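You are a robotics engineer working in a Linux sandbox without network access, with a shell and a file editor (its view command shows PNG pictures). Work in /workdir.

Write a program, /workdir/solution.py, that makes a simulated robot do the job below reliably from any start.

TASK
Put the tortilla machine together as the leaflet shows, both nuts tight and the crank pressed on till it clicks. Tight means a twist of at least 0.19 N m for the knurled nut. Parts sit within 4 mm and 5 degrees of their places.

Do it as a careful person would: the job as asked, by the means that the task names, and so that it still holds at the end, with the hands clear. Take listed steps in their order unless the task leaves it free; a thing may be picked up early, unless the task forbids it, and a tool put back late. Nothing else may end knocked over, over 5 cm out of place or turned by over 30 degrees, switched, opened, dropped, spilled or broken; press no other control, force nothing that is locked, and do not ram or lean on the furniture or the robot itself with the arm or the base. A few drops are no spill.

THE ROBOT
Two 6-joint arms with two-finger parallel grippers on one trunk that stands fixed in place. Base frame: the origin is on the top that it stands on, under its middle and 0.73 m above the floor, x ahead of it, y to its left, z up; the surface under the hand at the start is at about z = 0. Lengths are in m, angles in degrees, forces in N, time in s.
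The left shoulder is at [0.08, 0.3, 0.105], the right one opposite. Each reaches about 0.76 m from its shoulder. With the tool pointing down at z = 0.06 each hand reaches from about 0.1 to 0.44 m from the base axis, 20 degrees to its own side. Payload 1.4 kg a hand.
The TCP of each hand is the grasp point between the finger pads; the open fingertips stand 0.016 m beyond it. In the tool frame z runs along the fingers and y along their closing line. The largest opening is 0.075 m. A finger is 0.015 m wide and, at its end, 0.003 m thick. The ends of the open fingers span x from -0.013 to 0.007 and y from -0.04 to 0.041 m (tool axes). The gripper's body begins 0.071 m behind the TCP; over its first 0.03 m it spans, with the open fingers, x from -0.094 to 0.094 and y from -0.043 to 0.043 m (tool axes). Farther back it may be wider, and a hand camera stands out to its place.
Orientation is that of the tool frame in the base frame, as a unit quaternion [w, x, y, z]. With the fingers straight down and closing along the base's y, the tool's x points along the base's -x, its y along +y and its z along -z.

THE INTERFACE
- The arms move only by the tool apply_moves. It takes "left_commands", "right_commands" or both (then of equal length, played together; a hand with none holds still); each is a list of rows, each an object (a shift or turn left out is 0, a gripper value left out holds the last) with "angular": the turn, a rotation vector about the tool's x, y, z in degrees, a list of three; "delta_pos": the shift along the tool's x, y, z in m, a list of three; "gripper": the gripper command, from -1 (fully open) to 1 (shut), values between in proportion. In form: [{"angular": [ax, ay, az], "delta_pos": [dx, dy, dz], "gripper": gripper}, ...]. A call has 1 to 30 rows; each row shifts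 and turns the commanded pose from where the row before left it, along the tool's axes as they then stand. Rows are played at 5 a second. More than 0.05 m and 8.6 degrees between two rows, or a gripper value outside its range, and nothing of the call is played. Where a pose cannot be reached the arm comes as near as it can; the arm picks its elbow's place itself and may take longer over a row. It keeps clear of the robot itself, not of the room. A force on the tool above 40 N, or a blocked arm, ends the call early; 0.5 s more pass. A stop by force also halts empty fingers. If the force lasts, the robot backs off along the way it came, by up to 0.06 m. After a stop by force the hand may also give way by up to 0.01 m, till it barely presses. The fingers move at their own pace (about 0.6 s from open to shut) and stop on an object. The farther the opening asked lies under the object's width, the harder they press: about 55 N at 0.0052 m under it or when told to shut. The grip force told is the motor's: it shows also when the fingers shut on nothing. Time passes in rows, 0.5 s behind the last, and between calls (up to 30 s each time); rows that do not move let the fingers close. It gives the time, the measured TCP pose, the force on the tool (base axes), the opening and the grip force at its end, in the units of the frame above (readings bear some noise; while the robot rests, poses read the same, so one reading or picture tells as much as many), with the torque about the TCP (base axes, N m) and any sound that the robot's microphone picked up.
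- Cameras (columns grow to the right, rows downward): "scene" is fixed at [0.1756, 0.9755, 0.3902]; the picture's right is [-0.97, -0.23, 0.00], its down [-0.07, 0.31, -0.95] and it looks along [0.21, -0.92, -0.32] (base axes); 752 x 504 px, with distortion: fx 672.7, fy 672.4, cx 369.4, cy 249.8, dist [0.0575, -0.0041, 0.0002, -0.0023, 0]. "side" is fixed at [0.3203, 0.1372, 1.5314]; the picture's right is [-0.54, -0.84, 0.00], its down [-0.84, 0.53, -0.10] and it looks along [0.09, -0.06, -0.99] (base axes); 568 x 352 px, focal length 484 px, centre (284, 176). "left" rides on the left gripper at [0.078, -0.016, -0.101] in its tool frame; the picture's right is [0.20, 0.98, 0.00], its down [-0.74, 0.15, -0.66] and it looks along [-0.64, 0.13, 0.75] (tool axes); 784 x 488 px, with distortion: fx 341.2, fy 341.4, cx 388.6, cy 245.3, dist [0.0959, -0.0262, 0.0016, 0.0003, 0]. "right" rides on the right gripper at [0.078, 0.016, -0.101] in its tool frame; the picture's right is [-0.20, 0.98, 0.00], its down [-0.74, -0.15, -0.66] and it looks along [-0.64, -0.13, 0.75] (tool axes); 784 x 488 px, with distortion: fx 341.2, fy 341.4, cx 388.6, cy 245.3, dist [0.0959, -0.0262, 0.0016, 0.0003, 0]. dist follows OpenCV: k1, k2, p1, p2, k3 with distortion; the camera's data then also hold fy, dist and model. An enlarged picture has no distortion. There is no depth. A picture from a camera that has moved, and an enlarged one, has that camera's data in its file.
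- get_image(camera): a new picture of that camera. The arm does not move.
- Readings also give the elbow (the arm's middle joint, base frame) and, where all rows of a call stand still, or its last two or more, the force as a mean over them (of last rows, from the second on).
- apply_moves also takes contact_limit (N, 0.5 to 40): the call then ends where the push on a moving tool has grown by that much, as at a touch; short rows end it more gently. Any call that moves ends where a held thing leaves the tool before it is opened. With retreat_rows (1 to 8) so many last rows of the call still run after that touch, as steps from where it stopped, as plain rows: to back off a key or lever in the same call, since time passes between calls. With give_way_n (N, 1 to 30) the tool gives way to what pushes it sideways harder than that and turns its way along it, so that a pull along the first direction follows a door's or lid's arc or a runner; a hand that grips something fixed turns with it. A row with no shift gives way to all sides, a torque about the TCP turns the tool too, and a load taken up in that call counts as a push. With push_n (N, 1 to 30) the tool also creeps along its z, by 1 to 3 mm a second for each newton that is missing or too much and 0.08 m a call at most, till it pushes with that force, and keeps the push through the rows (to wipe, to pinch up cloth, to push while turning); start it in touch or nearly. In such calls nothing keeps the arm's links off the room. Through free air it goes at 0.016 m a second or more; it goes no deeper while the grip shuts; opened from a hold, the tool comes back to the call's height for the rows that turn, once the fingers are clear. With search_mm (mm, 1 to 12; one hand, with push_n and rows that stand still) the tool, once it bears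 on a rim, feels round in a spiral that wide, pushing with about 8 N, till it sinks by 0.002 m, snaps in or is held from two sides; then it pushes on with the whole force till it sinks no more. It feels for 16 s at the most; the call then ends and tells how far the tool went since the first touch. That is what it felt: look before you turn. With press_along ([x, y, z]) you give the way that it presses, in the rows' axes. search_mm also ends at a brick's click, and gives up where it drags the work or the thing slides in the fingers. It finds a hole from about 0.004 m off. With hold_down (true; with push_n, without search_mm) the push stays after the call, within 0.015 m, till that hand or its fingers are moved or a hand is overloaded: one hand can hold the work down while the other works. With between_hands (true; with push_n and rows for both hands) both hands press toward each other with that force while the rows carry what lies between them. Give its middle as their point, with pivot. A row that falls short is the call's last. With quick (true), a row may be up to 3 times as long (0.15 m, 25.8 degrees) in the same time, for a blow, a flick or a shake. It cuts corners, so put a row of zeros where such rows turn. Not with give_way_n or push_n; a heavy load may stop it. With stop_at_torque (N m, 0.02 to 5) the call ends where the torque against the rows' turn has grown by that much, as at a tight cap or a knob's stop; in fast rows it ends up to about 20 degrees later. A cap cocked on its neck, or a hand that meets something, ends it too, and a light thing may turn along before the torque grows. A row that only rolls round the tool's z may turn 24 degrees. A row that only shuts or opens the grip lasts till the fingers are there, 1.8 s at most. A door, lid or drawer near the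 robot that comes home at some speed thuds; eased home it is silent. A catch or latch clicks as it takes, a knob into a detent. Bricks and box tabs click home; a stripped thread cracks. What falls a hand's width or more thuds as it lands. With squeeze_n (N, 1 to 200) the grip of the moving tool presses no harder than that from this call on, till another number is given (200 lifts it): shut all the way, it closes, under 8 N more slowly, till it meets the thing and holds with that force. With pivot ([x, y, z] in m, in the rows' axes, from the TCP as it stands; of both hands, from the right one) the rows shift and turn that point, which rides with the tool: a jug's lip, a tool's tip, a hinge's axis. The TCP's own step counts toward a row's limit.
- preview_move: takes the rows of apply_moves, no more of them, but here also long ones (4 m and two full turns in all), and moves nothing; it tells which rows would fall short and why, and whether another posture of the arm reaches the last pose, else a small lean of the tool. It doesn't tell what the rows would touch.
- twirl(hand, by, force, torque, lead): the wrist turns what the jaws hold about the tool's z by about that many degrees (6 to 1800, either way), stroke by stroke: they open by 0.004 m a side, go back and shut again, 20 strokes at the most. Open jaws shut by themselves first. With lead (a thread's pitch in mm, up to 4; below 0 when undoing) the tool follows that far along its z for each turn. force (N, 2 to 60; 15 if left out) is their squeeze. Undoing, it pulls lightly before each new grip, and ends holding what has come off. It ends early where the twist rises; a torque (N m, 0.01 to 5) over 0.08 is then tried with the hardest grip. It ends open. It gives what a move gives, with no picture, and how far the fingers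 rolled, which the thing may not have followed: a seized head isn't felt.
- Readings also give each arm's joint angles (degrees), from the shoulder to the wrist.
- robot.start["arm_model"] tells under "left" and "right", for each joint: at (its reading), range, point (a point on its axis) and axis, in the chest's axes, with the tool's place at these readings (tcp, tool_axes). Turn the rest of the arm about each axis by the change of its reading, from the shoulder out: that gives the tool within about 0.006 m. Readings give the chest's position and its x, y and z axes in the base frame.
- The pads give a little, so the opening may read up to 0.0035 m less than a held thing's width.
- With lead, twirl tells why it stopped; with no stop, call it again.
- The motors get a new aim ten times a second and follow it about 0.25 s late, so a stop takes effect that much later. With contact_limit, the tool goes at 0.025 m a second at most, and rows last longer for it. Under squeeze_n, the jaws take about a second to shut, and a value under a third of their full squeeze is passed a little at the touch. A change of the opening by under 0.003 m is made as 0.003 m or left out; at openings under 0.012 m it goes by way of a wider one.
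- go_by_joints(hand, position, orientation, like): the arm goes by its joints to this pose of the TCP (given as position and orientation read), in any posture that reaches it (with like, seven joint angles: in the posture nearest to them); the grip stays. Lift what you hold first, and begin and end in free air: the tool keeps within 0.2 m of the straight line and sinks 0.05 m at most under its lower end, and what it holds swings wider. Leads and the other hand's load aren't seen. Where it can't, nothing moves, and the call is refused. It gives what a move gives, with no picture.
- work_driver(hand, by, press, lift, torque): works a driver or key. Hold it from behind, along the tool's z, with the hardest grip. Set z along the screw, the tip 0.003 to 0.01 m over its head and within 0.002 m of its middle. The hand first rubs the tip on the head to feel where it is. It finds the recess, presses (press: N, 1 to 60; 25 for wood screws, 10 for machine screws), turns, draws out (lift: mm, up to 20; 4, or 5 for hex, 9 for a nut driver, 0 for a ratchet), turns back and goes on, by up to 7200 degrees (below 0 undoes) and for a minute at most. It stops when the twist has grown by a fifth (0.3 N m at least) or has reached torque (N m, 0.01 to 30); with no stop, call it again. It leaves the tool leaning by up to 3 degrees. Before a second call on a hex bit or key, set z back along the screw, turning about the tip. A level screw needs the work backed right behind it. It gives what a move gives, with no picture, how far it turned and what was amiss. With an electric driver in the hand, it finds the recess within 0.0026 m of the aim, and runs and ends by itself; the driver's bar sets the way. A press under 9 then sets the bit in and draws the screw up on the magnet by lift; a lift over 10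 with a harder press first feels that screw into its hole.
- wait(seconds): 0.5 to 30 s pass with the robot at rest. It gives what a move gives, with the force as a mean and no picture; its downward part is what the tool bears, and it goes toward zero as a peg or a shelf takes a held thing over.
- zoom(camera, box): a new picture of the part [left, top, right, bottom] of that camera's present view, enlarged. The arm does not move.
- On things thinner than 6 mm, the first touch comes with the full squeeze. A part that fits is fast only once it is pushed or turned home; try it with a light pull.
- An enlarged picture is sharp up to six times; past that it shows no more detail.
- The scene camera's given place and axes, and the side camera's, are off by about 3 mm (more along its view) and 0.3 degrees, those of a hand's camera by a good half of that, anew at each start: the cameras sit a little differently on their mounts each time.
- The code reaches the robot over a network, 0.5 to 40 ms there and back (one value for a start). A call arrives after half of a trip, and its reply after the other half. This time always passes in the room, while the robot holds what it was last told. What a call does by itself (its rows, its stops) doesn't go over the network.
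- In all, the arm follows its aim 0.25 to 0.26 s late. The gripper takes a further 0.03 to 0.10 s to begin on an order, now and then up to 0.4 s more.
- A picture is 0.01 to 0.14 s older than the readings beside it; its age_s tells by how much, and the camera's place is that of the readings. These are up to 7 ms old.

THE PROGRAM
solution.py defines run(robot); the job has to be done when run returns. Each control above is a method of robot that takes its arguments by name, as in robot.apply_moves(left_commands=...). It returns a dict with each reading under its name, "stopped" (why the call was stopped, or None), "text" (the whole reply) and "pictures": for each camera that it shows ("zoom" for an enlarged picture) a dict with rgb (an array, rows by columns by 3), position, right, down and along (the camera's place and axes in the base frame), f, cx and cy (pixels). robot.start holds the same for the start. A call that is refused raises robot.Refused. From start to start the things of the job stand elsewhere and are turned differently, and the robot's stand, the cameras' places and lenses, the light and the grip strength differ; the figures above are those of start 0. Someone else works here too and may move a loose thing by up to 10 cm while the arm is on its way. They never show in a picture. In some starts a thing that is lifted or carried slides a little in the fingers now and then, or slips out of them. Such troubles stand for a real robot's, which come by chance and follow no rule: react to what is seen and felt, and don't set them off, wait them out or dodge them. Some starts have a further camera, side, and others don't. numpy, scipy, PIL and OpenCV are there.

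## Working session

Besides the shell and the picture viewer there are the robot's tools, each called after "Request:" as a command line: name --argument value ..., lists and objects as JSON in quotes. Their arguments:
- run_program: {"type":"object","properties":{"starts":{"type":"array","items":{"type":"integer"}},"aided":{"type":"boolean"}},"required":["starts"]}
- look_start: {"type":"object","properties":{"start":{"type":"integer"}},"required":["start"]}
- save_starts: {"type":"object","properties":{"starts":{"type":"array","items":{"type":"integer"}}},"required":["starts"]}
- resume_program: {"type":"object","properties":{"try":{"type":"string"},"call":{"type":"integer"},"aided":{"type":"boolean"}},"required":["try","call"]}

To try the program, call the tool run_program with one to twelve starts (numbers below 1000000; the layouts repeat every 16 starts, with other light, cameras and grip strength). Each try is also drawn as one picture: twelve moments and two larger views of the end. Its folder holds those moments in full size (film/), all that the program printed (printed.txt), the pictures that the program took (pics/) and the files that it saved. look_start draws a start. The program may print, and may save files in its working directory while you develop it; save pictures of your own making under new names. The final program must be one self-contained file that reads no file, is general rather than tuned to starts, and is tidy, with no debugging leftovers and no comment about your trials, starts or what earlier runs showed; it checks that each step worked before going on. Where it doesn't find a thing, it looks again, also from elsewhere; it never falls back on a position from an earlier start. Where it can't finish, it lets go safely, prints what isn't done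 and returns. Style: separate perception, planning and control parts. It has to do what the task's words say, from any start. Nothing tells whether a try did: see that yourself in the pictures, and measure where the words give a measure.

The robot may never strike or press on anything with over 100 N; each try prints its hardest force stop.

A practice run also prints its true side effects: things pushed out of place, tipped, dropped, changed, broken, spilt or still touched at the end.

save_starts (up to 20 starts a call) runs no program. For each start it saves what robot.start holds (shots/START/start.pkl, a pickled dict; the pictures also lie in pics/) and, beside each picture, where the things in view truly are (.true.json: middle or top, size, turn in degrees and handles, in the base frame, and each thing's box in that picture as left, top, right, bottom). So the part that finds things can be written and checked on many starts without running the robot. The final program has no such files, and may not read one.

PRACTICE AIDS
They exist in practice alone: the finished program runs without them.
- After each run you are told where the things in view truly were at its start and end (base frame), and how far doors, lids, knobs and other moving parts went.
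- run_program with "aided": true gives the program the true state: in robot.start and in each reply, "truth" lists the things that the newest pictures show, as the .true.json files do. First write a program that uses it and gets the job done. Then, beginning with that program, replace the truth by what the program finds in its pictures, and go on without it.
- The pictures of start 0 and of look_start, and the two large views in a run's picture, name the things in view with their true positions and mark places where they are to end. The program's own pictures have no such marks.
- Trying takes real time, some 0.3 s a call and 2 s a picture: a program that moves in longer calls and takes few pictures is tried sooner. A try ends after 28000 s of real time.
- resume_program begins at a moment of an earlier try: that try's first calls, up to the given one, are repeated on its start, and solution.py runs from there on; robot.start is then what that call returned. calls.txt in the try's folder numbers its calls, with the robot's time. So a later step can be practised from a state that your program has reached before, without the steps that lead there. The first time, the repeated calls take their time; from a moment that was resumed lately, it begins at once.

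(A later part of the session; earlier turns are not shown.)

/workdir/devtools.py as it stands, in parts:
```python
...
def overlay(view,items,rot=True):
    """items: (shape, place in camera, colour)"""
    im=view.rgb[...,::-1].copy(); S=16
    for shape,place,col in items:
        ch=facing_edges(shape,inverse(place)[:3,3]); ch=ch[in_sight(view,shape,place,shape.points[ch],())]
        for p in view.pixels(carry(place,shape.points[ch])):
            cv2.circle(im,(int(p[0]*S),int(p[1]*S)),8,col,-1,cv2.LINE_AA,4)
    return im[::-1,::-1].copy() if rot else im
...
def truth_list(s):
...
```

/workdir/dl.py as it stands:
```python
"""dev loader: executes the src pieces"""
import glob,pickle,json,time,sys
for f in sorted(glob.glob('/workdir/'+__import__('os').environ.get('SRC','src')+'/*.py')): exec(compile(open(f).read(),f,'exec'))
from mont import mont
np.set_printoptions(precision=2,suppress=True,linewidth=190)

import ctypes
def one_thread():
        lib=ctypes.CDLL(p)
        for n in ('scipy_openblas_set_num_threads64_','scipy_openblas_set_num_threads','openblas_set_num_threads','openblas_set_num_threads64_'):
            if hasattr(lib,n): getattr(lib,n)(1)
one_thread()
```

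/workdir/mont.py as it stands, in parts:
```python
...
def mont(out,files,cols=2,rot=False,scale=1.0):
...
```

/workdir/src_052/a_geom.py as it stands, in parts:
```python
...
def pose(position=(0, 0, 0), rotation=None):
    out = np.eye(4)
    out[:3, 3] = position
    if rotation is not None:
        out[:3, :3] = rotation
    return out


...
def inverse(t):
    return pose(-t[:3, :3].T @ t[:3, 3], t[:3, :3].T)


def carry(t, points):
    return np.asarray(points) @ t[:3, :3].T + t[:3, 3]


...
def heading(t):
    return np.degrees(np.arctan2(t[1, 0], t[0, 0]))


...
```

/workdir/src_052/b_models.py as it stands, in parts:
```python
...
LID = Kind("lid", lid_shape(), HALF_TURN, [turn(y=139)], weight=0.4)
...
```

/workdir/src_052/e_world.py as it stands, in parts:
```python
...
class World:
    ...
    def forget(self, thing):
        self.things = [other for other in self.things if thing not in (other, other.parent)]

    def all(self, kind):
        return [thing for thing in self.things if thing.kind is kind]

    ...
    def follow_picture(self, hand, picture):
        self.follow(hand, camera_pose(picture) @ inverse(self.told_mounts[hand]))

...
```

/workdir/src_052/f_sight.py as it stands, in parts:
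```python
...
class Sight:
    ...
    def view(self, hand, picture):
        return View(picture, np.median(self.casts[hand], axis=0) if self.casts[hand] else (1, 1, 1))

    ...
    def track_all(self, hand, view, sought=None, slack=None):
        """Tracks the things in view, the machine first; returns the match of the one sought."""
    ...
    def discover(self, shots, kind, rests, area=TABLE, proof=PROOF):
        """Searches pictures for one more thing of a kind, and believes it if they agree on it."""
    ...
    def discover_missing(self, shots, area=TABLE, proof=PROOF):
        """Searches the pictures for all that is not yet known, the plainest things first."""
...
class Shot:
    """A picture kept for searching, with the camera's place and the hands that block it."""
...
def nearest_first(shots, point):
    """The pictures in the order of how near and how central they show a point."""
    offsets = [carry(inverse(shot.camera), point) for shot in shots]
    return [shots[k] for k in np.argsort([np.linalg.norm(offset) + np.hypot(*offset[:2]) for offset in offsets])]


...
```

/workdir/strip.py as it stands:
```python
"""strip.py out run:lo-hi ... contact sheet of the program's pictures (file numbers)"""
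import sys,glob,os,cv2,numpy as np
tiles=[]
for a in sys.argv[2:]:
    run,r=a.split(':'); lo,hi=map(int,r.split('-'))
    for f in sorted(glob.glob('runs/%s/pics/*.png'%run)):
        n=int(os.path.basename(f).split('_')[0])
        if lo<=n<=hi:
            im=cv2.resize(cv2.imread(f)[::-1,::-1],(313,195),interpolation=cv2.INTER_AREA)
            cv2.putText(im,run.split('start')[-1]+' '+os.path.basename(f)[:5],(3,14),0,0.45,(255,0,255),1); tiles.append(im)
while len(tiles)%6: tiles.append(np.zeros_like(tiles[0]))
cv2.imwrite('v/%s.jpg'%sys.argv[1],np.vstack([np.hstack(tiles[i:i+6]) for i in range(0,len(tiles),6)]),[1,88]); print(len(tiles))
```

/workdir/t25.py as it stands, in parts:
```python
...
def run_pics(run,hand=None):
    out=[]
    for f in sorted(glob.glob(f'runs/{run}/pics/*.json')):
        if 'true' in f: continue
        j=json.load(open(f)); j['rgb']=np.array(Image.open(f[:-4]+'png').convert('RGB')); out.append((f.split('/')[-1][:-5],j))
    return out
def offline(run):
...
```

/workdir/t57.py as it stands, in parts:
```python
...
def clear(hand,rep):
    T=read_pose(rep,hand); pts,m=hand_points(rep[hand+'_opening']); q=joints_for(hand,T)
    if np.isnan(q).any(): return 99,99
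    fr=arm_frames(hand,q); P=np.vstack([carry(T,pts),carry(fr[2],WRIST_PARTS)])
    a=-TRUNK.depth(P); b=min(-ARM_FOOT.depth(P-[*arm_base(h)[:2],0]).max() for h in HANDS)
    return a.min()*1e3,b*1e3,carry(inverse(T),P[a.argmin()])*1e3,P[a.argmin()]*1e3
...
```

```bash
cd /workdir; cat replay.py; cat t81.py; cat t85.py; python strip.py a 053_start162:395-470; cat runs/053_start162/pics/416_right.json 2>/dev/null | head -40
```

```text
"""offline replay of a dev run from a checkpoint: the code gets the recorded replies and pictures"""
from t31 import *
import glob,tempfile
def pictures(run):
    calls=[l.split() for l in open('/workdir/runs/%s/calls.txt'%run)]; ns=[int(c[0]) for c in calls if c[3]=='get_image']
    fs=sorted((f for f in glob.glob('/workdir/runs/%s/pics/*.png'%run) if not os.path.basename(f).startswith('000')),key=lambda f:int(os.path.basename(f).split('_')[0]))
    return dict(zip(ns[-len(fs):],fs))
def picture(f):
    p=json.load(open(f[:-3]+'json')); p['rgb']=cv2.imread(f)[...,::-1].copy(); return p
class End(BaseException): pass
class Fake:
    class Refused(Exception): pass
    def __init__(s,run,n,end):
        s.mv={m[0]:m[2] for m in moves(run)}; s.pics=pictures(run); s.n=n; s.end=end; s.start=None; s.last=s.mv[max(k for k in s.mv if k<=n)]
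    def apply_moves(s,**k):
        if s.n+1 in s.mv: s.n+=1; s.last=s.mv[s.n]
        else: s.last=dict(s.last,stopped=None)
        CUR['r'].n=s.n; return s.last
    def get_image(s,camera):
        s.n=min(k for k in s.pics if k>s.n and camera in s.pics[k]); CUR['r'].n=s.n
        if s.n>s.end: raise End
        return {'pictures':{camera:picture(s.pics[s.n])}}
def replay(run,cp,end,what=None):
    fake=Fake(run,cp,end); os.makedirs('/workdir/runs/rp',exist_ok=True); os.chdir('/workdir/runs/rp')
    for f in ('log.txt','moves.pkl'):
        if os.path.exists(f): os.remove(f)
    job=begin(fake,(run,cp))
    try:
        if what: what(job)
        else: job.assemble()
    except End: pass
    os.chdir('/workdir'); return job
if __name__=='__main__': replay(sys.argv[1],int(sys.argv[2]),int(sys.argv[3]))
from devrun import *
from replay import pictures,picture
import dl
run=sys.argv[1] if len(sys.argv)>1 else '040_start128'
P=pictures(run)
start=pickle.load(open('shots/0/start.pkl','rb'))
w=World(start); s=Sight(w,start); s.casts={'left':[],'right':[]}
w.tools['left'].opening=0.0
for n in sorted(P)[:9]:
    pic=picture(P[n]); w.follow_picture('left',pic); s.calibrate('left',pic)
print(np.median(s.casts['left'],axis=0))
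k,T=[truth_pose(t) for t in truth_list(0) if 'guard' in t['name']][0]
print(mm(T))
T=shift(-0.002)@T
ims=[]
for n,op in ((372,26),(374,26),(382,26),(384,26),(393,26),(395,26),(405,26),(407,26),(415,26),(417,26),(426,26),(428,26)):
    pic=picture(P[n]); view=s.view('left',pic); w.follow_picture('left',pic); w.tools['left'].opening=op*MM
    cam=w.cameras['left'].pose
    best=None
    for k in range(14):
        guess=inverse(cam)@T@from_twist(DICE.normal(size=6)*[.008,.008,.008,.04,.04,.04])
        f=match(view,STORED[GUARD].shape,guess,spread(8,8,8,4,4,4),s.hands_before('left')[:1],True)
        if best is None or f.support*f.length>best.support*best.length: best=f
    covers=s.hands_before('left')[:1]+[(HOLDER.shape,best.place,0.3*MM)]
    f=match(view,GUARD.shape,best.place,spread(1,1,1,.5,.5,.5),covers,True)
    print(n,'merit %.2f sup %.2f tint %.2f clutter %.2f len %.0f reach %d'%(f.merit,f.support,f.tint,f.clutter,f.length,f.reach))
    im=overlay(view,[(STORED[GUARD].shape,f.place,(0,255,0))])[100:460,300:480]; ims.append(cv2.resize(im,None,fx=1.4,fy=1.4))
    sp=facing_spots(GUARD.shape,inverse(f.place)[:3,3]); sp=sp[in_sight(view,GUARD.shape,f.place,GUARD.shape.spots[sp],covers)]
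    L,a,b=view.lab[view.cells(carry(f.place,GUARD.shape.spots[sp]))].T
    print('   n',len(sp),'L',np.percentile(L,[10,50,90]).round(),'hue',np.percentile(np.degrees(np.arctan2(b,a)),[10,50,90]).round(),'sat',np.percentile(np.hypot(a,b)/(L+16),[10,50,90]).round(2))
cv2.imwrite('v/a.jpg',np.vstack([np.hstack(ims[:6]),np.hstack(ims[6:])]))
from t25 import *
import devrun
from multiprocessing import Pool
EV=[]
devrun.wrap(Sight,'refine',None,lambda s,out,sh,kind,g:EV.append('%s %.2f'%(kind.name[:4],out[0])))
def one(run):
    EV.clear(); t0=time.process_time(); s,w,si,shots=offline(run); S=shots[1:9]+shots[10:]
    si.discover_missing(S); c=compare(w,truth_list(s%16)); EV.append('|| ABSENT')
    for k in (NUT,CRANK,LID): si.discover(S,k,k.rests,proof=9)
    return '%s %.0fs %s | %s'%(run,time.process_time()-t0,', '.join(EV),'; '.join(x for x in c.split('; ') if '!!!' in x or 'MISS' in x))
if __name__=='__main__':
    with Pool(2) as p:
        for l in p.imap(one,sys.argv[1:]): print(l,flush=True)
30
```

View /workdir/v/a.jpg

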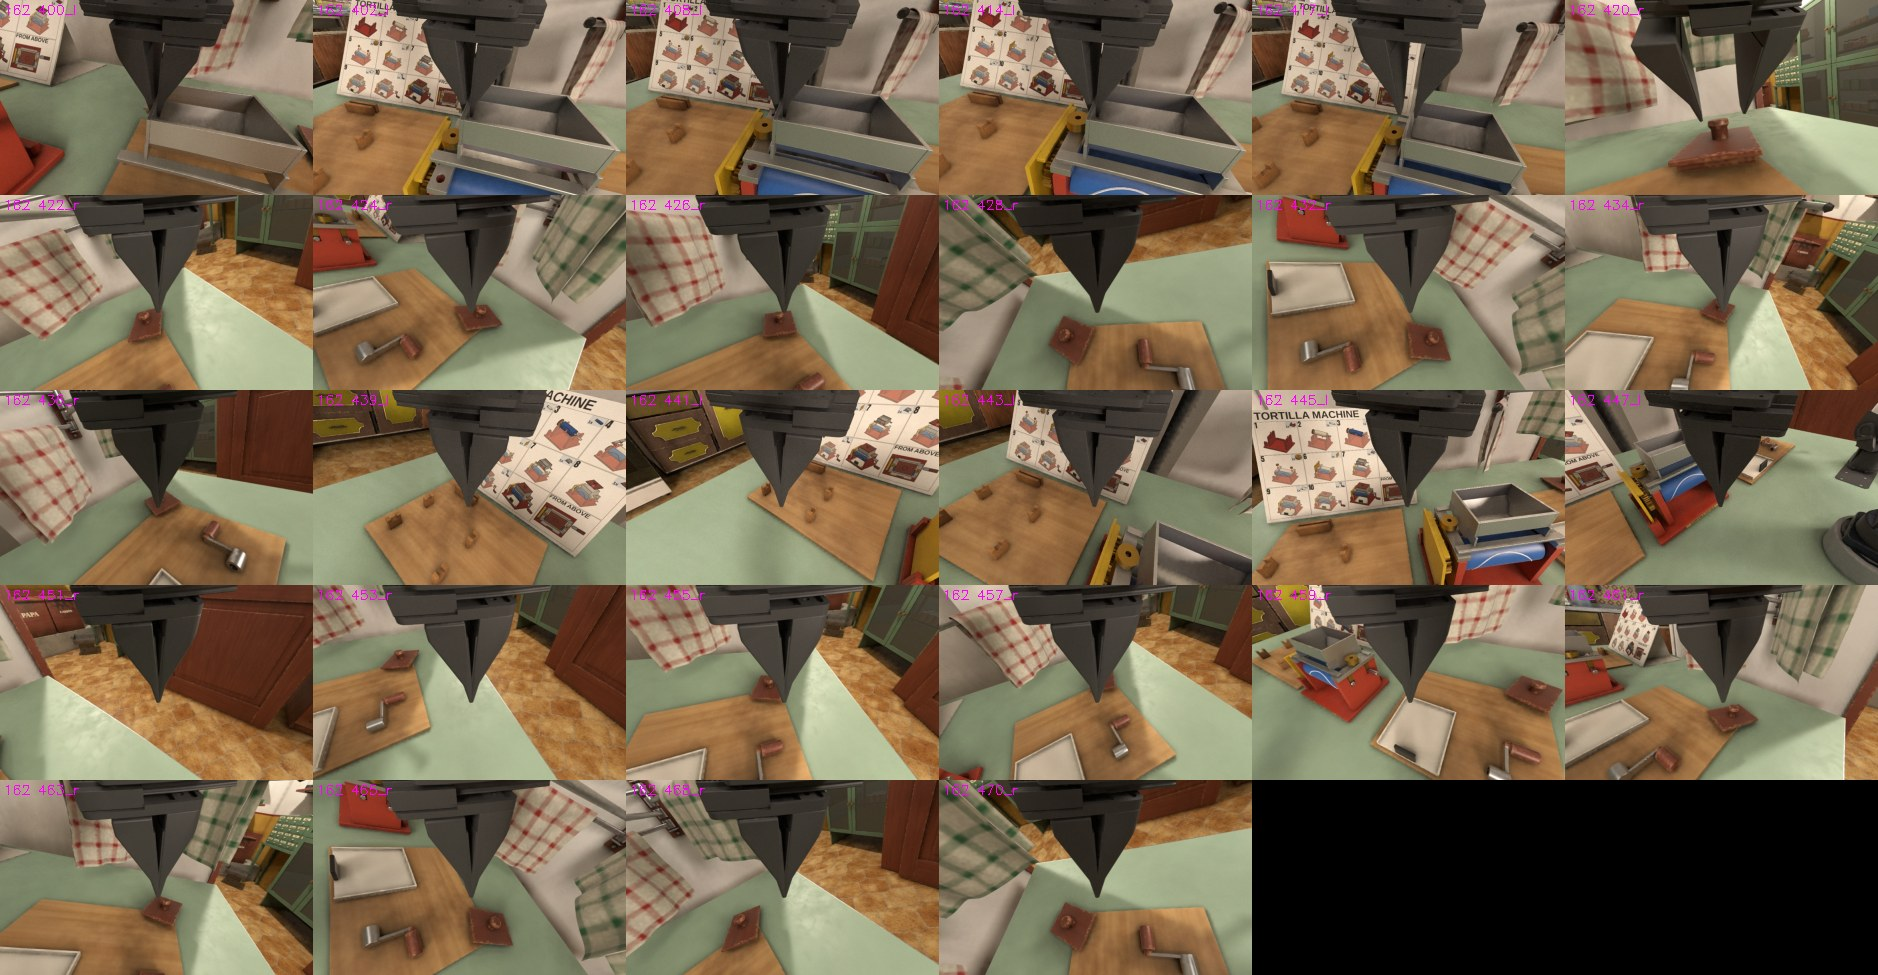

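```bash
cd /workdir && cat src/f_sight.py
```

```text
# =============================================================================
# Perception: finding things and keeping track of them
# =============================================================================

TABLE = ((0.08, 0.66), (-0.72, 0.72))
WALL = ((0.74, 0.9), (-0.7, 0.1), (-0.007, 0.01))
WANTED = {FRAME: 1, SLIDE: 1, BLUE: 1, HOPPER: 1, GUARD: 1, WHITE: 1, LID: 1, BAR: 2, NUT: 2, CRANK: 1}


@functools.lru_cache(maxsize=None)
def gripper_at(millimetres):
    return gripper_shape(millimetres * MM)


def in_level_axes(place, cov):
    """A covariance given in the base's axes, about the pose's origin, in the pose's own axes."""
    back = adjoint(pose(rotation=place[:3, :3].T))
    return back @ cov @ back.T


def first(entry):
    return entry[0]


def upright(place, height):
    return shift(*place[:2, 3], height) @ turn(z=heading(place))


def nearest_twin(kind, place, like):
    """Of the poses that look the same, the one nearest to another."""
    if kind.axis is not None:
        swing = np.cross(like[:3, kind.axis], place[:3, kind.axis])
        angle = np.arctan2(np.linalg.norm(swing), like[:3, kind.axis] @ place[:3, kind.axis])
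        return pose(place[:3, 3], turn(*np.degrees(angle) * unit(swing))[:3, :3] @ like[:3, :3])
    return min((place @ same for same in kind.same), key=lambda twin: gap(twin, like)[1])


class Sight:
    """Reads pictures into the world."""

    FAIR, GOOD, SURE, PROOF, PLAIN = 0.3, 0.4, 0.5, 0.12, 0.45
    WINDOW, BRIGHT = spread(8, 8, 8, 4, 4, 4), 118

    def __init__(self, world, start):
        self.world, self.casts, self.stands, self.saw_machine = world, {hand: [] for hand in HANDS}, {}, False
        self.mirages, self.last_seen = [], {}
        for hand in HANDS:
            self.calibrate(hand, start["pictures"][hand])

    def view(self, hand, picture):
        return View(picture, np.median(self.casts[hand], axis=0) if self.casts[hand] else (1, 1, 1))

    def calibrate(self, hand, picture):
        """The empty fingers show how the camera sits on the hand, and its colour cast; a dim camera is noted too."""
        world, view = self.world, View(picture)
        tool, camera = world.tools[hand], world.cameras[hand]
        fingers = gripper_shape(tool.opening)
        found = match(view, fingers, world.between(camera, tool)[0], world.doubt(camera, tool) + World.FLOOR)
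        if found.merit > self.SURE and world.surprise(camera, tool, found) < 5:
            world.learn(camera, tool, found)
        place = world.between(camera, tool)[0]
        spots = fingers.spots[facing_spots(fingers, inverse(place)[:3, 3])]
        colours = view.rgb[view.cells(carry(place, spots[in_sight(view, fingers, place, spots, ())]))] + 1.0
        dimness = min(1.0, np.percentile(view.rgb.mean(axis=2), 75) / self.BRIGHT)
        self.casts[hand].append(dimness * np.median(colours / colours.mean(axis=1, keepdims=True), axis=0))

    def hands_before(self, hand):
        back = inverse(self.world.cameras[hand].pose)
        margins = {hand: 0.7, other_hand(hand): 3 if self.world.load(other_hand(hand)) else 8}
        return [(gripper_at(round(tool.opening / MM)), back @ tool.pose, margins[name] * MM)
                for name, tool in self.world.tools.items()]

    def things_before(self, camera, but=None):
        return [(thing.kind.shape, inverse(camera) @ thing.pose, 0.3 * MM) for thing in self.world.things
                if thing is not but and thing.kind is not BOARD]

    def fit(self, hand, view, thing, slack=None, loose=None):
        """Matches a thing where it is expected; with slack, the thing or the loose body may have shifted that much."""
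        world, camera = self.world, self.world.cameras[hand]
        covers = self.hands_before(hand) + self.things_before(camera.pose, thing)
        doubt = world.doubt(camera, thing) + 4 * thing.kind.floor
        cov = np.linalg.inv(np.linalg.inv(doubt) + np.linalg.inv(self.WINDOW))
        lever = adjoint(inverse(world.between(loose or thing, thing)[0]))
        covs = [cov] if slack is None else [cov + share * lever @ slack @ lever.T for share in (0.15, 1)]
        return max((match(view, thing.kind.shape, world.between(camera, thing)[0], cov, covers, True) for cov in covs),
                   key=lambda found: found.evidence)

    def track(self, hand, view, thing, slack=None, loose=None):
        """Takes in where a picture shows a thing, if that is credible; the slack is used only where it pays."""
        world, camera = self.world, self.world.cameras[hand]
        found, least = self.fit(hand, view, thing), self.FAIR if thing.held else self.GOOD

        def likely(candidate):
            return candidate.credible(least) and world.surprise(camera, thing, candidate) < 5

        if slack is not None and found.length > 60:
            wide = self.fit(hand, view, thing, slack, loose)
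            if wide.credible(least) and (wide.evidence > found.evidence + 25 or not likely(found)):
                found = wide
                if world.surprise(camera, thing, found) > 2.5:
                    world.loosen(loose or thing, slack)
        if likely(found):
            world.learn(camera, thing, found)
            found.taken = True
            thing.doubtful &= found.merit < 0.6
        return found

    def anchor(self, hand, view, members):
        """Places a hand by that member of the machine which its picture shows best; returns it, or None."""
        tool = self.world.tools[hand]
        for slack, least in ((None, 0.6), (6 * Tool.REST, 0.5)):
            fits = [(self.fit(hand, view, thing, slack, tool), thing) for thing in members]
            evidence, thing = max(((found.evidence * (found.merit > least), thing) for found, thing in fits),
                                  key=first, default=(0, None))
            if evidence > 60 and self.track(hand, view, thing, slack, tool).taken:
                return thing
        return None

    def track_all(self, hand, view, sought=None, slack=None):
        """Tracks the things in view, the machine first; returns the match of the one sought."""
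        back, near = inverse(self.world.cameras[hand].pose), []
        for thing in sorted(self.world.things, key=lambda thing: -thing.kind.shape.radius):
            middle = carry(back @ thing.pose, thing.kind.shape.centre)
            if thing is not sought and (thing.kind is FRAME or middle[2] > 0
                                        and np.linalg.norm(middle) < (0.5 if sought is None else 0.3)):
                near.append(thing)
        members = [thing for thing in near if FRAME in (thing.kind, thing.parent and thing.parent.kind)]
        anchor = self.anchor(hand, view, members)
        self.saw_machine, found = anchor is not None, sought and self.track(hand, view, sought, slack)
        for thing in near:
            if thing is not anchor:
                self.track(hand, view, thing)
        return found

    def register(self, shots):
        """Places the cameras of earlier pictures by the things known so far."""
        world = self.world
        now = {hand: forward(hand, tool.q) for hand, tool in world.tools.items()}
        for shot in nearest_first(shots, carry(world.all(FRAME)[0].pose, FRAME.shape.centre)):
            world.follow(shot.hand, shot.read)
            self.track_all(shot.hand, shot.view)
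            shot.camera, shot.doubt = world.cameras[shot.hand].pose, world.doubt(None, world.cameras[shot.hand])
        for hand, read in now.items():
            world.follow(hand, read)

    def discover(self, shots, kind, rests, area=TABLE, proof=PROOF):
        """Searches pictures for one more thing of a kind, and believes it if they agree on it."""
        guesses = []
        for shot in shots:
            shot.covers = shot.hands + self.things_before(shot.camera)
            free = shot.view.free_of([cover[:2] for cover in shot.covers])
            guesses += [guess for rest in rests for guess in scan(shot.view, shot.camera, kind, rest, area, free)]
        guesses = [(score, place) for score, place in guesses if not self.taken(kind, place)]
        votes = [score + sum(s ** 3 for s, other in guesses if alike(kind, place, other, 1.6))
                 for score, place in guesses]
        chosen = []
        for k in np.argsort(votes)[::-1]:
            if len(chosen) < 3 + len(rests) and not any(alike(kind, guesses[k][1], other) for other in chosen):
                chosen.append(guesses[k][1])
        if not chosen:
            return None
        evidence, place, cov = self.refine(shots, kind, chosen)
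        if evidence < proof or self.taken(kind, place):
            return None
        if kind is FRAME:
            return self.world.add(kind, upright(place, 0), spread(30, 30, 0.1, 0.05, 0.05, 10))
        thing = self.add(kind, place, 2 * cov + in_level_axes(place, spread(2.5, 2.5, 1, 0.2, 0.2, 1)))
        thing.doubtful = evidence < self.PLAIN
        return thing

    def refine(self, shots, kind, guesses):
        """The best of the guesses, also turned about, laid flat or back in its stand, as verify gives it."""
        def judge(guess, tilt, bonus=1.0):
            evidence, place, cov = verify(shots, kind, guess, tilt)
            height = self.hover(kind, place)
            weight = bonus - 0.5 * ramp(abs(height), 2.5 * MM, 6 * MM) - 0.4 * ramp(height, -6 * MM, -12 * MM)
            return evidence * (weight if evidence > 0 else 1), place, cov

        free = 0.3 if kind is FRAME or kind in STORED.values() else max(5, np.degrees(3.5 * MM / kind.shape.radius))
        grounded = [shift(z=-self.hover(kind, guess)) @ guess for guess in guesses
                    if self.hover(kind, guess) and free > 1]
        trials = [judge(guess, free) for guess in guesses] + [judge(guess, 0.7) for guess in grounded]
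        if kind is NUT and max(trials, key=first)[0] < self.PLAIN:
            middle = pose(carry(guesses[0], kind.shape.centre))
            trials += [judge(middle @ turn(z=yaw) @ turn(x=55) @ pose(-kind.shape.centre), free)
                       for yaw in range(0, 360, 40)]
        if max(trials, key=first)[0] < 2 * self.PLAIN:
            trials += [judge(place, free) for _, place, _ in sorted(trials, key=first)[-3:]]
        best = max(trials, key=first)
        if len(kind.same) == 1:
            reverse = best[1] @ (at(z=20) @ turn(x=180) if kind is NUT else turn(*180 * best[1][2, :3]))
            best = max(best, judge(reverse, free), key=first)
        if free > 1 and abs(best[1][2, 2]) > 0.7:
            spot = shift(*carry(best[1], kind.shape.centre)[:2]) @ turn(z=heading(best[1]))
            flats = [at(z=level) @ spot @ rest for level in (0, BOARD_TOP)
                     for rest in kind.rests if abs(rest[2, 2]) > 0.999]
            best = max(best, *(judge(flat, 0.7, 1.1) for flat in flats), key=first)
        if self.stand(kind) is not None:
            best = max(best, verify(shots, kind, self.stand(kind).pose, 0.7), key=first)
        return best

    def hover(self, kind, place):
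        """How high a part at that place would be above the boards and the table, once the boards are known."""
        corners, boards = carry(place, kind.shape.corners), self.world.all(BOARD)
        over = [np.all(np.abs(carry(inverse(board.pose), corners)) < BOARD.shape.half_size + EZ, axis=1)
                for board in boards]
        return np.min(corners[:, 2] - BOARD_TOP * MM * np.any(over, axis=0)) if len(boards) == 2 else 0.0

    def add(self, kind, place, cov):
        """A new thing, as uncertain as the frame and by that much more."""
        frame = self.world.all(FRAME)[0]
        thing = self.world.add(kind, inverse(frame.pose) @ place, cov, frame)
        self.world.attach(thing, None)
        return thing

    def discover_boards(self, shots):
        """Finds the boards in a plan of the table that shows where the pictures saw wood."""
        step, (xs, ys) = 2.5 * MM, TABLE
        grid = np.stack(np.meshgrid(np.arange(*xs, step), np.arange(*ys, step), [BOARD_TOP * MM]), axis=-1)[:, :, 0]
        votes = []
        for shot in shots:
            shot.covers = shot.hands + self.things_before(shot.camera)
            seen = carry(inverse(shot.camera), grid)
            cells = shot.view.cells(seen)
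            shown = shot.view.free_of([cover[:2] for cover in shot.covers])[cells] & (seen[..., 2] > 0.05)
            votes.append(shown * (2 * shot.view.tones(["wood"], cells)[0] - 1) / np.sum(seen ** 2, axis=-1))
        plan = np.tanh(np.sum(votes, axis=0) / 10).astype(np.float32)
        half = int(BOARD.shape.radius / step) + 1
        outline = BOARD.shape.corners[[0, 2, 6, 4]]
        masks = [cv2.fillConvexPoly(np.zeros((2 * half + 1,) * 2, np.float32),
                                    np.round(carry(turn(z=yaw), outline)[:, :2] / step + half).astype(np.int32), 1)
                 for yaw in range(0, 180, 3)]
        scores = np.array([cv2.filter2D(plan, -1, mask / mask.sum(), borderType=cv2.BORDER_CONSTANT) for mask in masks])
        for _ in range(5):
            k, row, column = np.unravel_index(scores.argmax(), scores.shape)
            place = shift(*grid[row, column, :2]) @ turn(z=3 * k)
            evidence = verify(shots, BOARD, place, 0.3)[0]
            if evidence > self.PROOF:
                self.add(BOARD, place, spread(2.5, 2.5, 0.1, 0.05, 0.05, 1.5))
            if len(self.world.all(BOARD)) == 2:
                break
            scores[:, np.linalg.norm(grid - grid[row, column], axis=-1) < (0.25 if evidence > self.PROOF else 0.1)] = -1

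    def discover_rack(self, shots):
        """Finds the towel rack on the wall behind the table by its rods and dark knobs, in pictures that look level."""
        self.register(shots)
        grid = np.stack(np.meshgrid(*(np.arange(*ends, 0.007) for ends in WALL)), axis=-1).reshape(-1, 3)
        knobs = np.array([solid.corners.mean(axis=0) for solid in RACK.shape.solids if solid.tone == "black"])
        samples, scores = np.tile(sketch(RACK.shape, 160, 15, 90)[0], (len(grid), 1)), 0.0
        for shot in shots:
            view, back = shot.view, inverse(shot.camera)
            free, shifts = view.free_of([cover[:2] for cover in shot.hands]), grid @ back[:3, :3].T
            dark = cv2.blur(cv2.dilate(view.tones(["black"])[0], np.ones((5, 5))), (7, 7))
            rods = edge_fit(view, np.where(free, view.edge_map(9), np.nan), RACK.shape, back, samples, shifts)
            ends = seen_mean(np.where(free, dark, np.nan)[view.cells(carry(back, knobs) + shifts[:, None])])
            scores += rods * (1 + ends)
        evidence, place, _ = max((verify(shots, RACK, pose(grid[k]), 0.3) for k in np.argsort(-scores)[:4]), key=first)
        if scores.max() > 0.65 * len(shots) and evidence > -0.1:
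            self.world.rack = upright(place, 0)

    def discover_stored(self, shots, kind):
        """Finds a part that stands in its holder, and notes the holder too."""
        thing = self.discover(shots, STORED[kind], STORED[kind].rests)
        if thing is not None:
            thing.kind = kind
            thing.place = upright(thing.place, thing.place[2, 3])
            self.stands[kind] = self.world.add(STANDS[kind], np.eye(4), World.FLOOR, thing)
        return thing

    def stand(self, kind):
        """The cradle or holder in which that kind of part was found, or None."""
        return self.stands[kind] if self.stands.get(kind) in self.world.things else None

    def missing(self):
        return [kind for kind, count in WANTED.items() for _ in range(count - len(self.world.all(kind)))]

    def discover_missing(self, shots, area=TABLE, proof=PROOF):
        """Searches the pictures for all that is not yet known, the plainest things first."""
        for kind in self.missing():
            if kind is not FRAME and not self.world.all(FRAME):
                return
            thing = self.discover_stored(shots, kind) if kind in STANDS and self.stand(kind) is None else None
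            for rests in [kind.rests] if self.world.all(BOARD) else (kind.rests[:1], kind.rests[1:]):
                if thing is None and rests:
                    thing = self.discover(shots, kind, rests, area, proof)
            if thing is not None and kind in (FRAME, HOPPER) and area is TABLE:
                self.register(shots)
        if not self.world.all(BOARD):
            self.discover_boards(shots)
        self.register(shots)

    def forget(self, thing):
        """Gives up a thing; one that was never plain to see may have been a mirage."""
        if thing.doubtful:
            self.mirages.append((thing.kind, thing.pose))
        if not thing.doubtful or thing.kind not in self.last_seen:
            self.last_seen[thing.kind] = thing.pose[:3, 3]
        self.world.forget(thing)

    def taken(self, kind, place):
        """Whether a known thing, or a mirage, already fills that place."""
        middle = carry(place, kind.shape.centre)
        return (any(np.linalg.norm(carry(thing.pose, thing.kind.shape.centre) - middle)
                    < 0.35 * min(kind.shape.radius, thing.kind.shape.radius) + 4 * MM
                    for thing in self.world.things if thing.kind in WANTED)
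                or any(seeming is kind and alike(kind, place, where) for seeming, where in self.mirages))


class Shot:
    """A picture kept for searching, with the camera's place and the hands that block it."""

    def __init__(self, sight, hand, view):
        world = sight.world
        self.hand, self.view, self.read = hand, view, forward(hand, world.tools[hand].q)
        self.camera, self.doubt = world.cameras[hand].pose, world.doubt(None, world.cameras[hand])
        self.hands = self.covers = sight.hands_before(hand)


def nearest_first(shots, point):
    """The pictures in the order of how near and how central they show a point."""
    offsets = [carry(inverse(shot.camera), point) for shot in shots]
    return [shots[k] for k in np.argsort([np.linalg.norm(offset) + np.hypot(*offset[:2]) for offset in offsets])]


def verify(shots, kind, place, tilt):
    """Refines a guess picture by picture; returns the evidence for it, its pose and covariance."""
    cov, evidence = in_level_axes(place, spread(7, 7, 1 if tilt < 1 else 5, tilt, tilt, max(tilt, 7))), 0.0
    for shot in nearest_first(shots, carry(place, kind.shape.centre))[:7]:
        back = inverse(shot.camera)
        lever = adjoint(inverse(place) @ shot.camera)
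        blur = lever @ shot.doubt @ lever.T + World.FLOOR
        found = match(shot.view, kind.shape, back @ place, cov + blur, shot.covers)
        whole = 7 * kind.shape.radius * shot.view.focus[0] / 0.3
        evidence += (found.merit - 0.45) * ramp(found.length, 0.1 * whole, 0.7 * whole)
        if found.merit > 0.4:
            soften = np.linalg.inv(np.eye(6) + found.knowledge @ blur)
            pull = soften @ (found.knowledge @ to_twist(inverse(back @ place) @ found.place) + found.pull)
            cov = np.linalg.inv(np.linalg.inv(cov) + soften @ found.knowledge)
            place = place @ from_twist(cov @ pull)
    return evidence, place, (cov + cov.T) / 2
```

```bash
cd /workdir && cat t25.py; cat t50.py; grep -n "def alike" -A14 src/*.py; grep -n "^LID\|def lid" -A14 src/b_models.py | head -60; cat runs/053_start162/pics/420_right.json; grep -n "def follow_picture" -A16 src/e_world.py; grep -n "def scan" -A60 src/d_vision.py
```

```text
"""offline survey from a run's pictures"""
from devtools import *
import resource,dl,os
from PIL import Image
def run_pics(run,hand=None):
    out=[]
    for f in sorted(glob.glob(f'runs/{run}/pics/*.json')):
        if 'true' in f: continue
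        j=json.load(open(f)); j['rgb']=np.array(Image.open(f[:-4]+'png').convert('RGB')); out.append((f.split('/')[-1][:-5],j))
    return out
def offline(run):
    s=int(run.split('start')[1]); P=run_pics(run); P0=[p for p in P if p[0].startswith('000')]; P=P[len(P0):]
    st=dict(pickle.load(open(f'shots/{s if os.path.exists(f"shots/{s}") else s%16}/start.pkl','rb')))
    w=World(st); si=Sight(w,st); shots=[]
    for n,p in P[:18]:
        h=n.split('_')[1]; w.follow_picture(h,p); w.tools[h].opening=0.0
        w.follow(other_hand(h),forward(other_hand(h),Worker.PARK))
        si.calibrate(h,p); shots.append(Shot(si,h,si.view(h,p)))
    return s,w,si,shots
if __name__=='__main__':
    t0=time.process_time(); s,w,si,shots=offline(sys.argv[1]); S=shots[1:9]+shots[10:]
    si.discover_missing(S)
    print('%.0fs'%(time.process_time()-t0),compare(w,truth_list(s)))
    ims=[overlay(sh.view,[(t.kind.shape,inverse(sh.camera)@t.pose,(0,255,0)) for t in w.things]) for sh in S[8:]]
    mont('v/a.jpg',ims,3,scale=0.65)
"""offline: repeat the searches of the drop runs"""
from replay import *
import re,ast
from multiprocessing import Pool
def cases():
    for run in sys.argv[1:]:
        slip=None; true=''
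        for l in open('runs/%s/log.txt'%run):
            n=re.match(r'\[(\d+)',l)
            if not n: continue
            n=int(n[1])
            if 'SLIP' in l: slip=(n,l.split('SLIP ')[1].split(' row')[0])
            if 'CHAOS drop' in l: slip=(n,l.split('CHAOS drop ')[1].split(' (')[0]); true=l.split('CHAOS drop ')[1].strip()
            if 'TRUE' in l: true=l.split('TRUE ')[1].strip()
            if ('checkpoint drop' in l or 'checkpoint toppled' in l) and slip: yield run,slip[0],n,slip[1],true; slip=None
        if run=='029_start66': yield run,260,276,'nut','278 297 16'
EV=[]
wrap(Sight,'refine',None,lambda s,out,shots,kind,g:EV.append('%d:%.2f/%.0f'%(len(shots),out[0],s.hover(kind,out[1])*1e3)))
def one(case):
    EV.clear(); return one_(case)+' EV '+' '.join(EV)
def one_(case):
    run,a,b,name,true=case
    class R: start=None; Refused=Exception
    job=load('runs/%s/st/%d.pkl'%(run,b),Proxy(R)); w=job.world; s=job.sight
    kind=[k for k in WANTED if k.name==name][0]
    if kind not in s.missing(): w.forget(w.all(kind)[-1])
    others=[k for k in s.missing() if k is not kind]
    pics=[(n,f) for n,f in sorted(pictures(run).items()) if a<n<=b]; shots=[]; near=job.last_seen; t0=time.time()
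    for count,reach in ((3,.16),(4,.3),(9,1)):
        if not pics: break
        for n,f in pics[:count]:
            hand='left' if 'left' in f else 'right'; p=picture(f); w.follow_picture(hand,p); view=s.view(hand,p); s.track_all(hand,view); shots.append(Shot(s,hand,view))
        pics=pics[count:]
        s.discover_missing(shots,[np.clip([c-reach,c+reach],*e) for c,e in zip(near,TABLE)])
        if kind not in s.missing(): break
    if kind in s.missing(): return '%s %d %s MISSING true %s'%(run,b,name,true)
    t=w.all(kind)[-1]; seat=[x for x in leaflet() if x.kind is kind][0]; g=choose_grasp(w,t,seat)
    return '%s %d %s (%d shots %.0fs) mid %s tilt %.0f grasp %s true %s'%(run[-4:],b,name,len(shots),time.time()-t0,(carry(t.pose,kind.shape.centre)*1e3).round().astype(int),np.degrees(np.arccos(t.pose[2,2])),g and round(g.cost,1),true[:60])
if __name__=='__main__':
    with Pool(3) as p:
        for r in p.imap(one,list(cases())): print(r,flush=True)
src/d_vision.py:308:def alike(kind, a, b, leeway=1.0):
src/d_vision.py-309-    apart = np.linalg.norm(carry(a, kind.shape.centre) - carry(b, kind.shape.centre))
src/d_vision.py-310-    return (apart < leeway * (0.2 * kind.shape.radius + 5 * MM)
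src/d_vision.py-311-            and gap(nearest_twin(kind, a, b), b)[1] < 20 * leeway)
86:def lid_shape():
87-    return Shape([box((-38, 38), (-52, 52), (7.8, 12), "brown"),
88-                  chamfered((-33, 33), (-47.3, 47.3), 7.8, 0, 1.5, 1.5, "brown"),
89-                  turned(2, [(12, 9.85), (24, 9.85)], "brown"),
90-                  turned(2, [(24, 9.85), (28.3, 12.7), (33.2, 12.3), (34, 11)], "brown")], spacing=2 * MM)
91-
92-
93-def slide_shape():
94-    return Shape([box((-62, 62), (-60.5, 60.5), (0, 4), "white"), box((59, 62), (-57.5, 57.5), (4, 10.4), "white"),
95-                  chamfered((-61.8, -56), (-19.2, 19.2), 4, 29.5, 1, 1, "black")]
96-                 + [box((-62, 62), span(side, 57.5, 60.5), (4, 10.4), "white") for side in SIDES], spacing=2 * MM)
97-
98-
99-def crank_shape():
100-    """Origin in the mouth of the bore, the arm along x."""
--
165:LID = Kind("lid", lid_shape(), HALF_TURN, [turn(y=139)], weight=0.4)
166-SLIDE = Kind("slide", slide_shape(), weight=0.9)
167-CRANK = Kind("crank", crank_shape(), lies=[turn(x=180)], weight=0.6)
168-
169-STANDS = {WHITE: CRADLE, BLUE: CRADLE, GUARD: HOLDER}
170-STORED = {kind: Kind(kind.name, Shape(kind.shape.solids + stand.shape.solids)) for kind, stand in STANDS.items()}
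{"position": [0.356, -0.2423, 0.0803], "right": [0.2476, 0.9625, 0.1115], "down": [0.0291, -0.1225, 0.992], "along": [0.9685, -0.2424, -0.0583], "f": 341.2, "cx": 388.6, "cy": 245.3, "fy": 341.4, "dist": [0.0959, -0.0262, 0.0016, 0.0003, 0], "model": "radial", "age_s": 0.032}126:    def follow_picture(self, hand, picture):
127-        self.follow(hand, camera_pose(picture) @ inverse(self.told_mounts[hand]))
128-
129-    def loosen(self, body, cov):
130-        self.cov[body.cells, body.cells] += cov
131-
132-    def reset(self, thing, place, cov, parent=None):
133-        thing.place, thing.parent = place, parent
134-        self.cov[thing.cells] = 0
135-        self.cov[:, thing.cells] = 0
136-        self.loosen(thing, cov)
137-
138-    def attach(self, thing, parent):
139-        """Lets the thing go with another parent from where it is now."""
140-        place, rates = self.between(parent, thing)
141-        change = np.eye(len(self.cov))
142-        change[thing.cells] = rates
253:def scan(view, camera, kind, rest, area, free, count=3):
254-    """The likeliest places on the table for a part lying that way, by its tones and edges."""
255-    shape, back = kind.shape, inverse(camera)
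256-    step = float(np.clip(shape.radius / 13, 2.5 * MM, 10 * MM))
257-    grid = np.stack(np.meshgrid(*(np.arange(*ends, step) for ends in area), [4 * MM]), axis=-1).reshape(-1, 3)
258-    names, counts = np.unique(shape.spot_tones[shape.spot_tones != ""], return_counts=True)
259-    tones = np.where(free, view.tones(names), np.nan)
260-    tone_of = np.searchsorted(names, shape.spot_tones).clip(0, len(names) - 1)
261-    middles = carry(back, grid + carry(rest, shape.centre))
262-    near = max(3, int(0.8 * shape.radius * view.focus[0] / 0.3)) | 1
263-    hint = cv2.blur(np.nan_to_num(tones[counts.argmax()]), (near, near))[view.cells(middles)]
264-    inside = np.all(np.abs(view.pixels(middles) - view.middle) < view.middle + near / 2, axis=1)
265-    grid = grid[inside & (hint > 0.04) & (middles[:, 2] > 0.04) & (np.linalg.norm(middles, axis=1) < 0.52)]
266-    if not len(grid):
267-        return []
268-    edges = np.where(free, view.edge_map(max(3, int(1.3 * step * view.focus[0] / 0.3))), np.nan)
269-    round_one = kind.axis is not None and abs(rest[2, kind.axis]) > 0.99
270-    sweep = 360 / len(kind.same) if abs(rest[2, 2]) > 0.99 else 360
271-    found = []
272-    for yaw in [0] if round_one else np.linspace(0, sweep, int(np.radians(sweep) * shape.radius / step / 1.7), False):
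273-        way = turn(z=yaw) @ rest
274-        rays = unit((camera[:3, 3] - grid - carry(way, shape.centre)) @ way[:3, :3])
275-        codes = (np.round(np.degrees(np.arctan2(rays[:, 1], rays[:, 0])) / 15) * 100
276-                 + np.round(np.degrees(np.arcsin(rays[:, 2])) / 15) + 50).astype(int)
277-        codes, which = np.unique(codes, return_inverse=True)
278-        sketches = [sketch(shape, code // 100 * 15, (code % 100 - 50) * 15, up=tuple(rest[2, :3])) for code in codes]
279-        origins, before = (grid @ back[:3, :3].T).astype(np.float32), back @ way
280-        spots = np.array([s[1] for s in sketches])[which]
281-        tint = seen_mean(tones[(tone_of[spots], *view.cells(carry(before, shape.spots)[spots] + origins[:, None]))])
282-        good = np.flatnonzero(tint > 0.4)
283-        samples = np.array([s[0] for s in sketches])[which[good]]
284-        scores = edge_fit(view, edges, shape, before, samples, origins[good]) * ramp(tint[good], 0.1, 0.8)
285-        found += [(scores[k], pose(grid[good[k]]) @ way) for k in np.argsort(-scores)[:60]]
286-    best = []
287-    for score, place in sorted(found, key=lambda entry: -entry[0]):
288-        if score > 0.12 and len(best) < count and not any(alike(kind, place, other) for _, other in best):
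289-            best.append((score, place))
290-    return best
291-
292-
293-def edge_fit(view, edges, shape, place, samples, shifts):
294-    """For each shift of the shape before the camera, how well its edge samples lie on the picture's edges."""
295-    seen = carry(place, shape.points)[samples] + shifts[:, None]
296-    along = (shape.along @ place[:3, :3].T)[samples]
297-    run = along[..., :2] - seen[..., :2] * along[..., 2:] / seen[..., 2:]
298-    ways = np.round(np.arctan2(run[..., 1], run[..., 0]) / np.pi * View.WAYS).astype(np.intp) % View.WAYS
299-    return seen_mean(edges[(ways, *view.cells(seen))])
300-
301-
302-def seen_mean(values):
303-    """The mean of each row over the samples in sight; rows that are largely hidden count less."""
304-    shown = np.isfinite(values).sum(axis=1)
305-    return np.nansum(values, axis=1) / np.maximum(shown, 0.6 * values.shape[1])
306-
307-
308-def alike(kind, a, b, leeway=1.0):
309-    apart = np.linalg.norm(carry(a, kind.shape.centre) - carry(b, kind.shape.centre))
310-    return (apart < leeway * (0.2 * kind.shape.radius + 5 * MM)
311-            and gap(nearest_twin(kind, a, b), b)[1] < 20 * leeway)
```

```bash
cd /workdir && cat > t92.py <<'EOF'
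"""offline: lid at survey and in later searches"""
from t25 import *
import devrun,dl
from multiprocessing import Pool
def tilt(T): return np.degrees(np.arccos(T[2,2]))
def desc(T): return 'mid %s yaw %.0f tilt %.1f'%((carry(T,LID.shape.centre)*1e3).round(),heading(T),tilt(T))
OUT=[]
_v=dl.verify
def v2(shots,kind,place,t):
    out=_v(shots,kind,place,t)
    if kind is LID: OUT.append('   v %s t%.1f -> %.2f %s'%(desc(place),t,out[0],desc(out[1])))
    return out
dl.verify=v2
def one(a):
    run,groups=a; OUT.clear()
    s,w,si,shots=offline(run); S=shots[1:9]+shots[10:]; si.discover_missing(S)
    lid=w.all(LID)[0]; OUT.append('%s survey %s doubtful %s truth %s'%(run,desc(lid.pose),lid.doubtful,[(t['centre'],t.get('yaw'),t.get('tilt')) for t in truth_list(s%16) if 'lid' in t['name']]))
    ims=[overlay(sh.view,[(LID.shape,inverse(sh.camera)@lid.pose,(0,255,0))]) for sh in nearest_first(S,lid.pose[:3,3])[:3]]
    w.forget(lid); P=dict(run_pics(run)); shots=[]
    for g in groups:
        for n in g:
            p=P['%d_right'%n]; w.follow_picture('right',p); view=si.view('right',p); si.track_all('right',view); shots.append(Shot(si,'right',view))
        t=si.discover(shots,LID,LID.rests,proof=-9); OUT.append(' search %s: %s'%(g,t and desc(t.pose)))
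        if t: ims+=[overlay(sh.view,[(LID.shape,inverse(sh.camera)@t.pose,(0,255,0))]) for sh in shots[-3:]]; w.forget(t)
    mont('v/%s.jpg'%run[-3:],ims,3,scale=0.8)
    return '\n'.join(OUT)
if __name__=='__main__':
    with Pool(2) as p:
        for l in p.imap(one,[('053_start162',[(422,424,426),(428,432,434,436)]),('052_start146',[(418,420,422)])]): print(l,flush=True)
EOF
time python t92.py
```

```text
multiprocessing.pool.RemoteTraceback: 
"""
Traceback (most recent call last):
  File "/workdir/t92.py", line 17, in one
    lid=w.all(LID)[0]; OUT.append('%s survey %s doubtful %s truth %s'%(run,desc(lid.pose),lid.doubtful,[(t['centre'],t.get('yaw'),t.get('tilt')) for t in truth_list(s%16) if 'lid' in t['name']]))
        ~~~~~~~~~~^^^
IndexError: list index out of range
"""

The above exception was the direct cause of the following exception:

Traceback (most recent call last):
  File "/workdir/t92.py", line 29, in <module>
    for l in p.imap(one,[('053_start162',[(422,424,426),(428,432,434,436)]),('052_start146',[(418,420,422)])]): print(l,flush=True)
             ~~~~~~^^^^^^^^^^^^^^^^^^^^^^^^^^^^^^^^^^^^^^^^^^^^^^^^^^^^^^^^^^^^^^^^^^^^^^^^^^^^^^^^^^^^^^^^^^^
IndexError: list index out of range

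real	1m13.622s
user	2m21.878s
sys	0m0.757s
```

View /workdir/v/162.jpg

```text
The path /workdir/v/162.jpg does not exist. Please provide a valid path.
```

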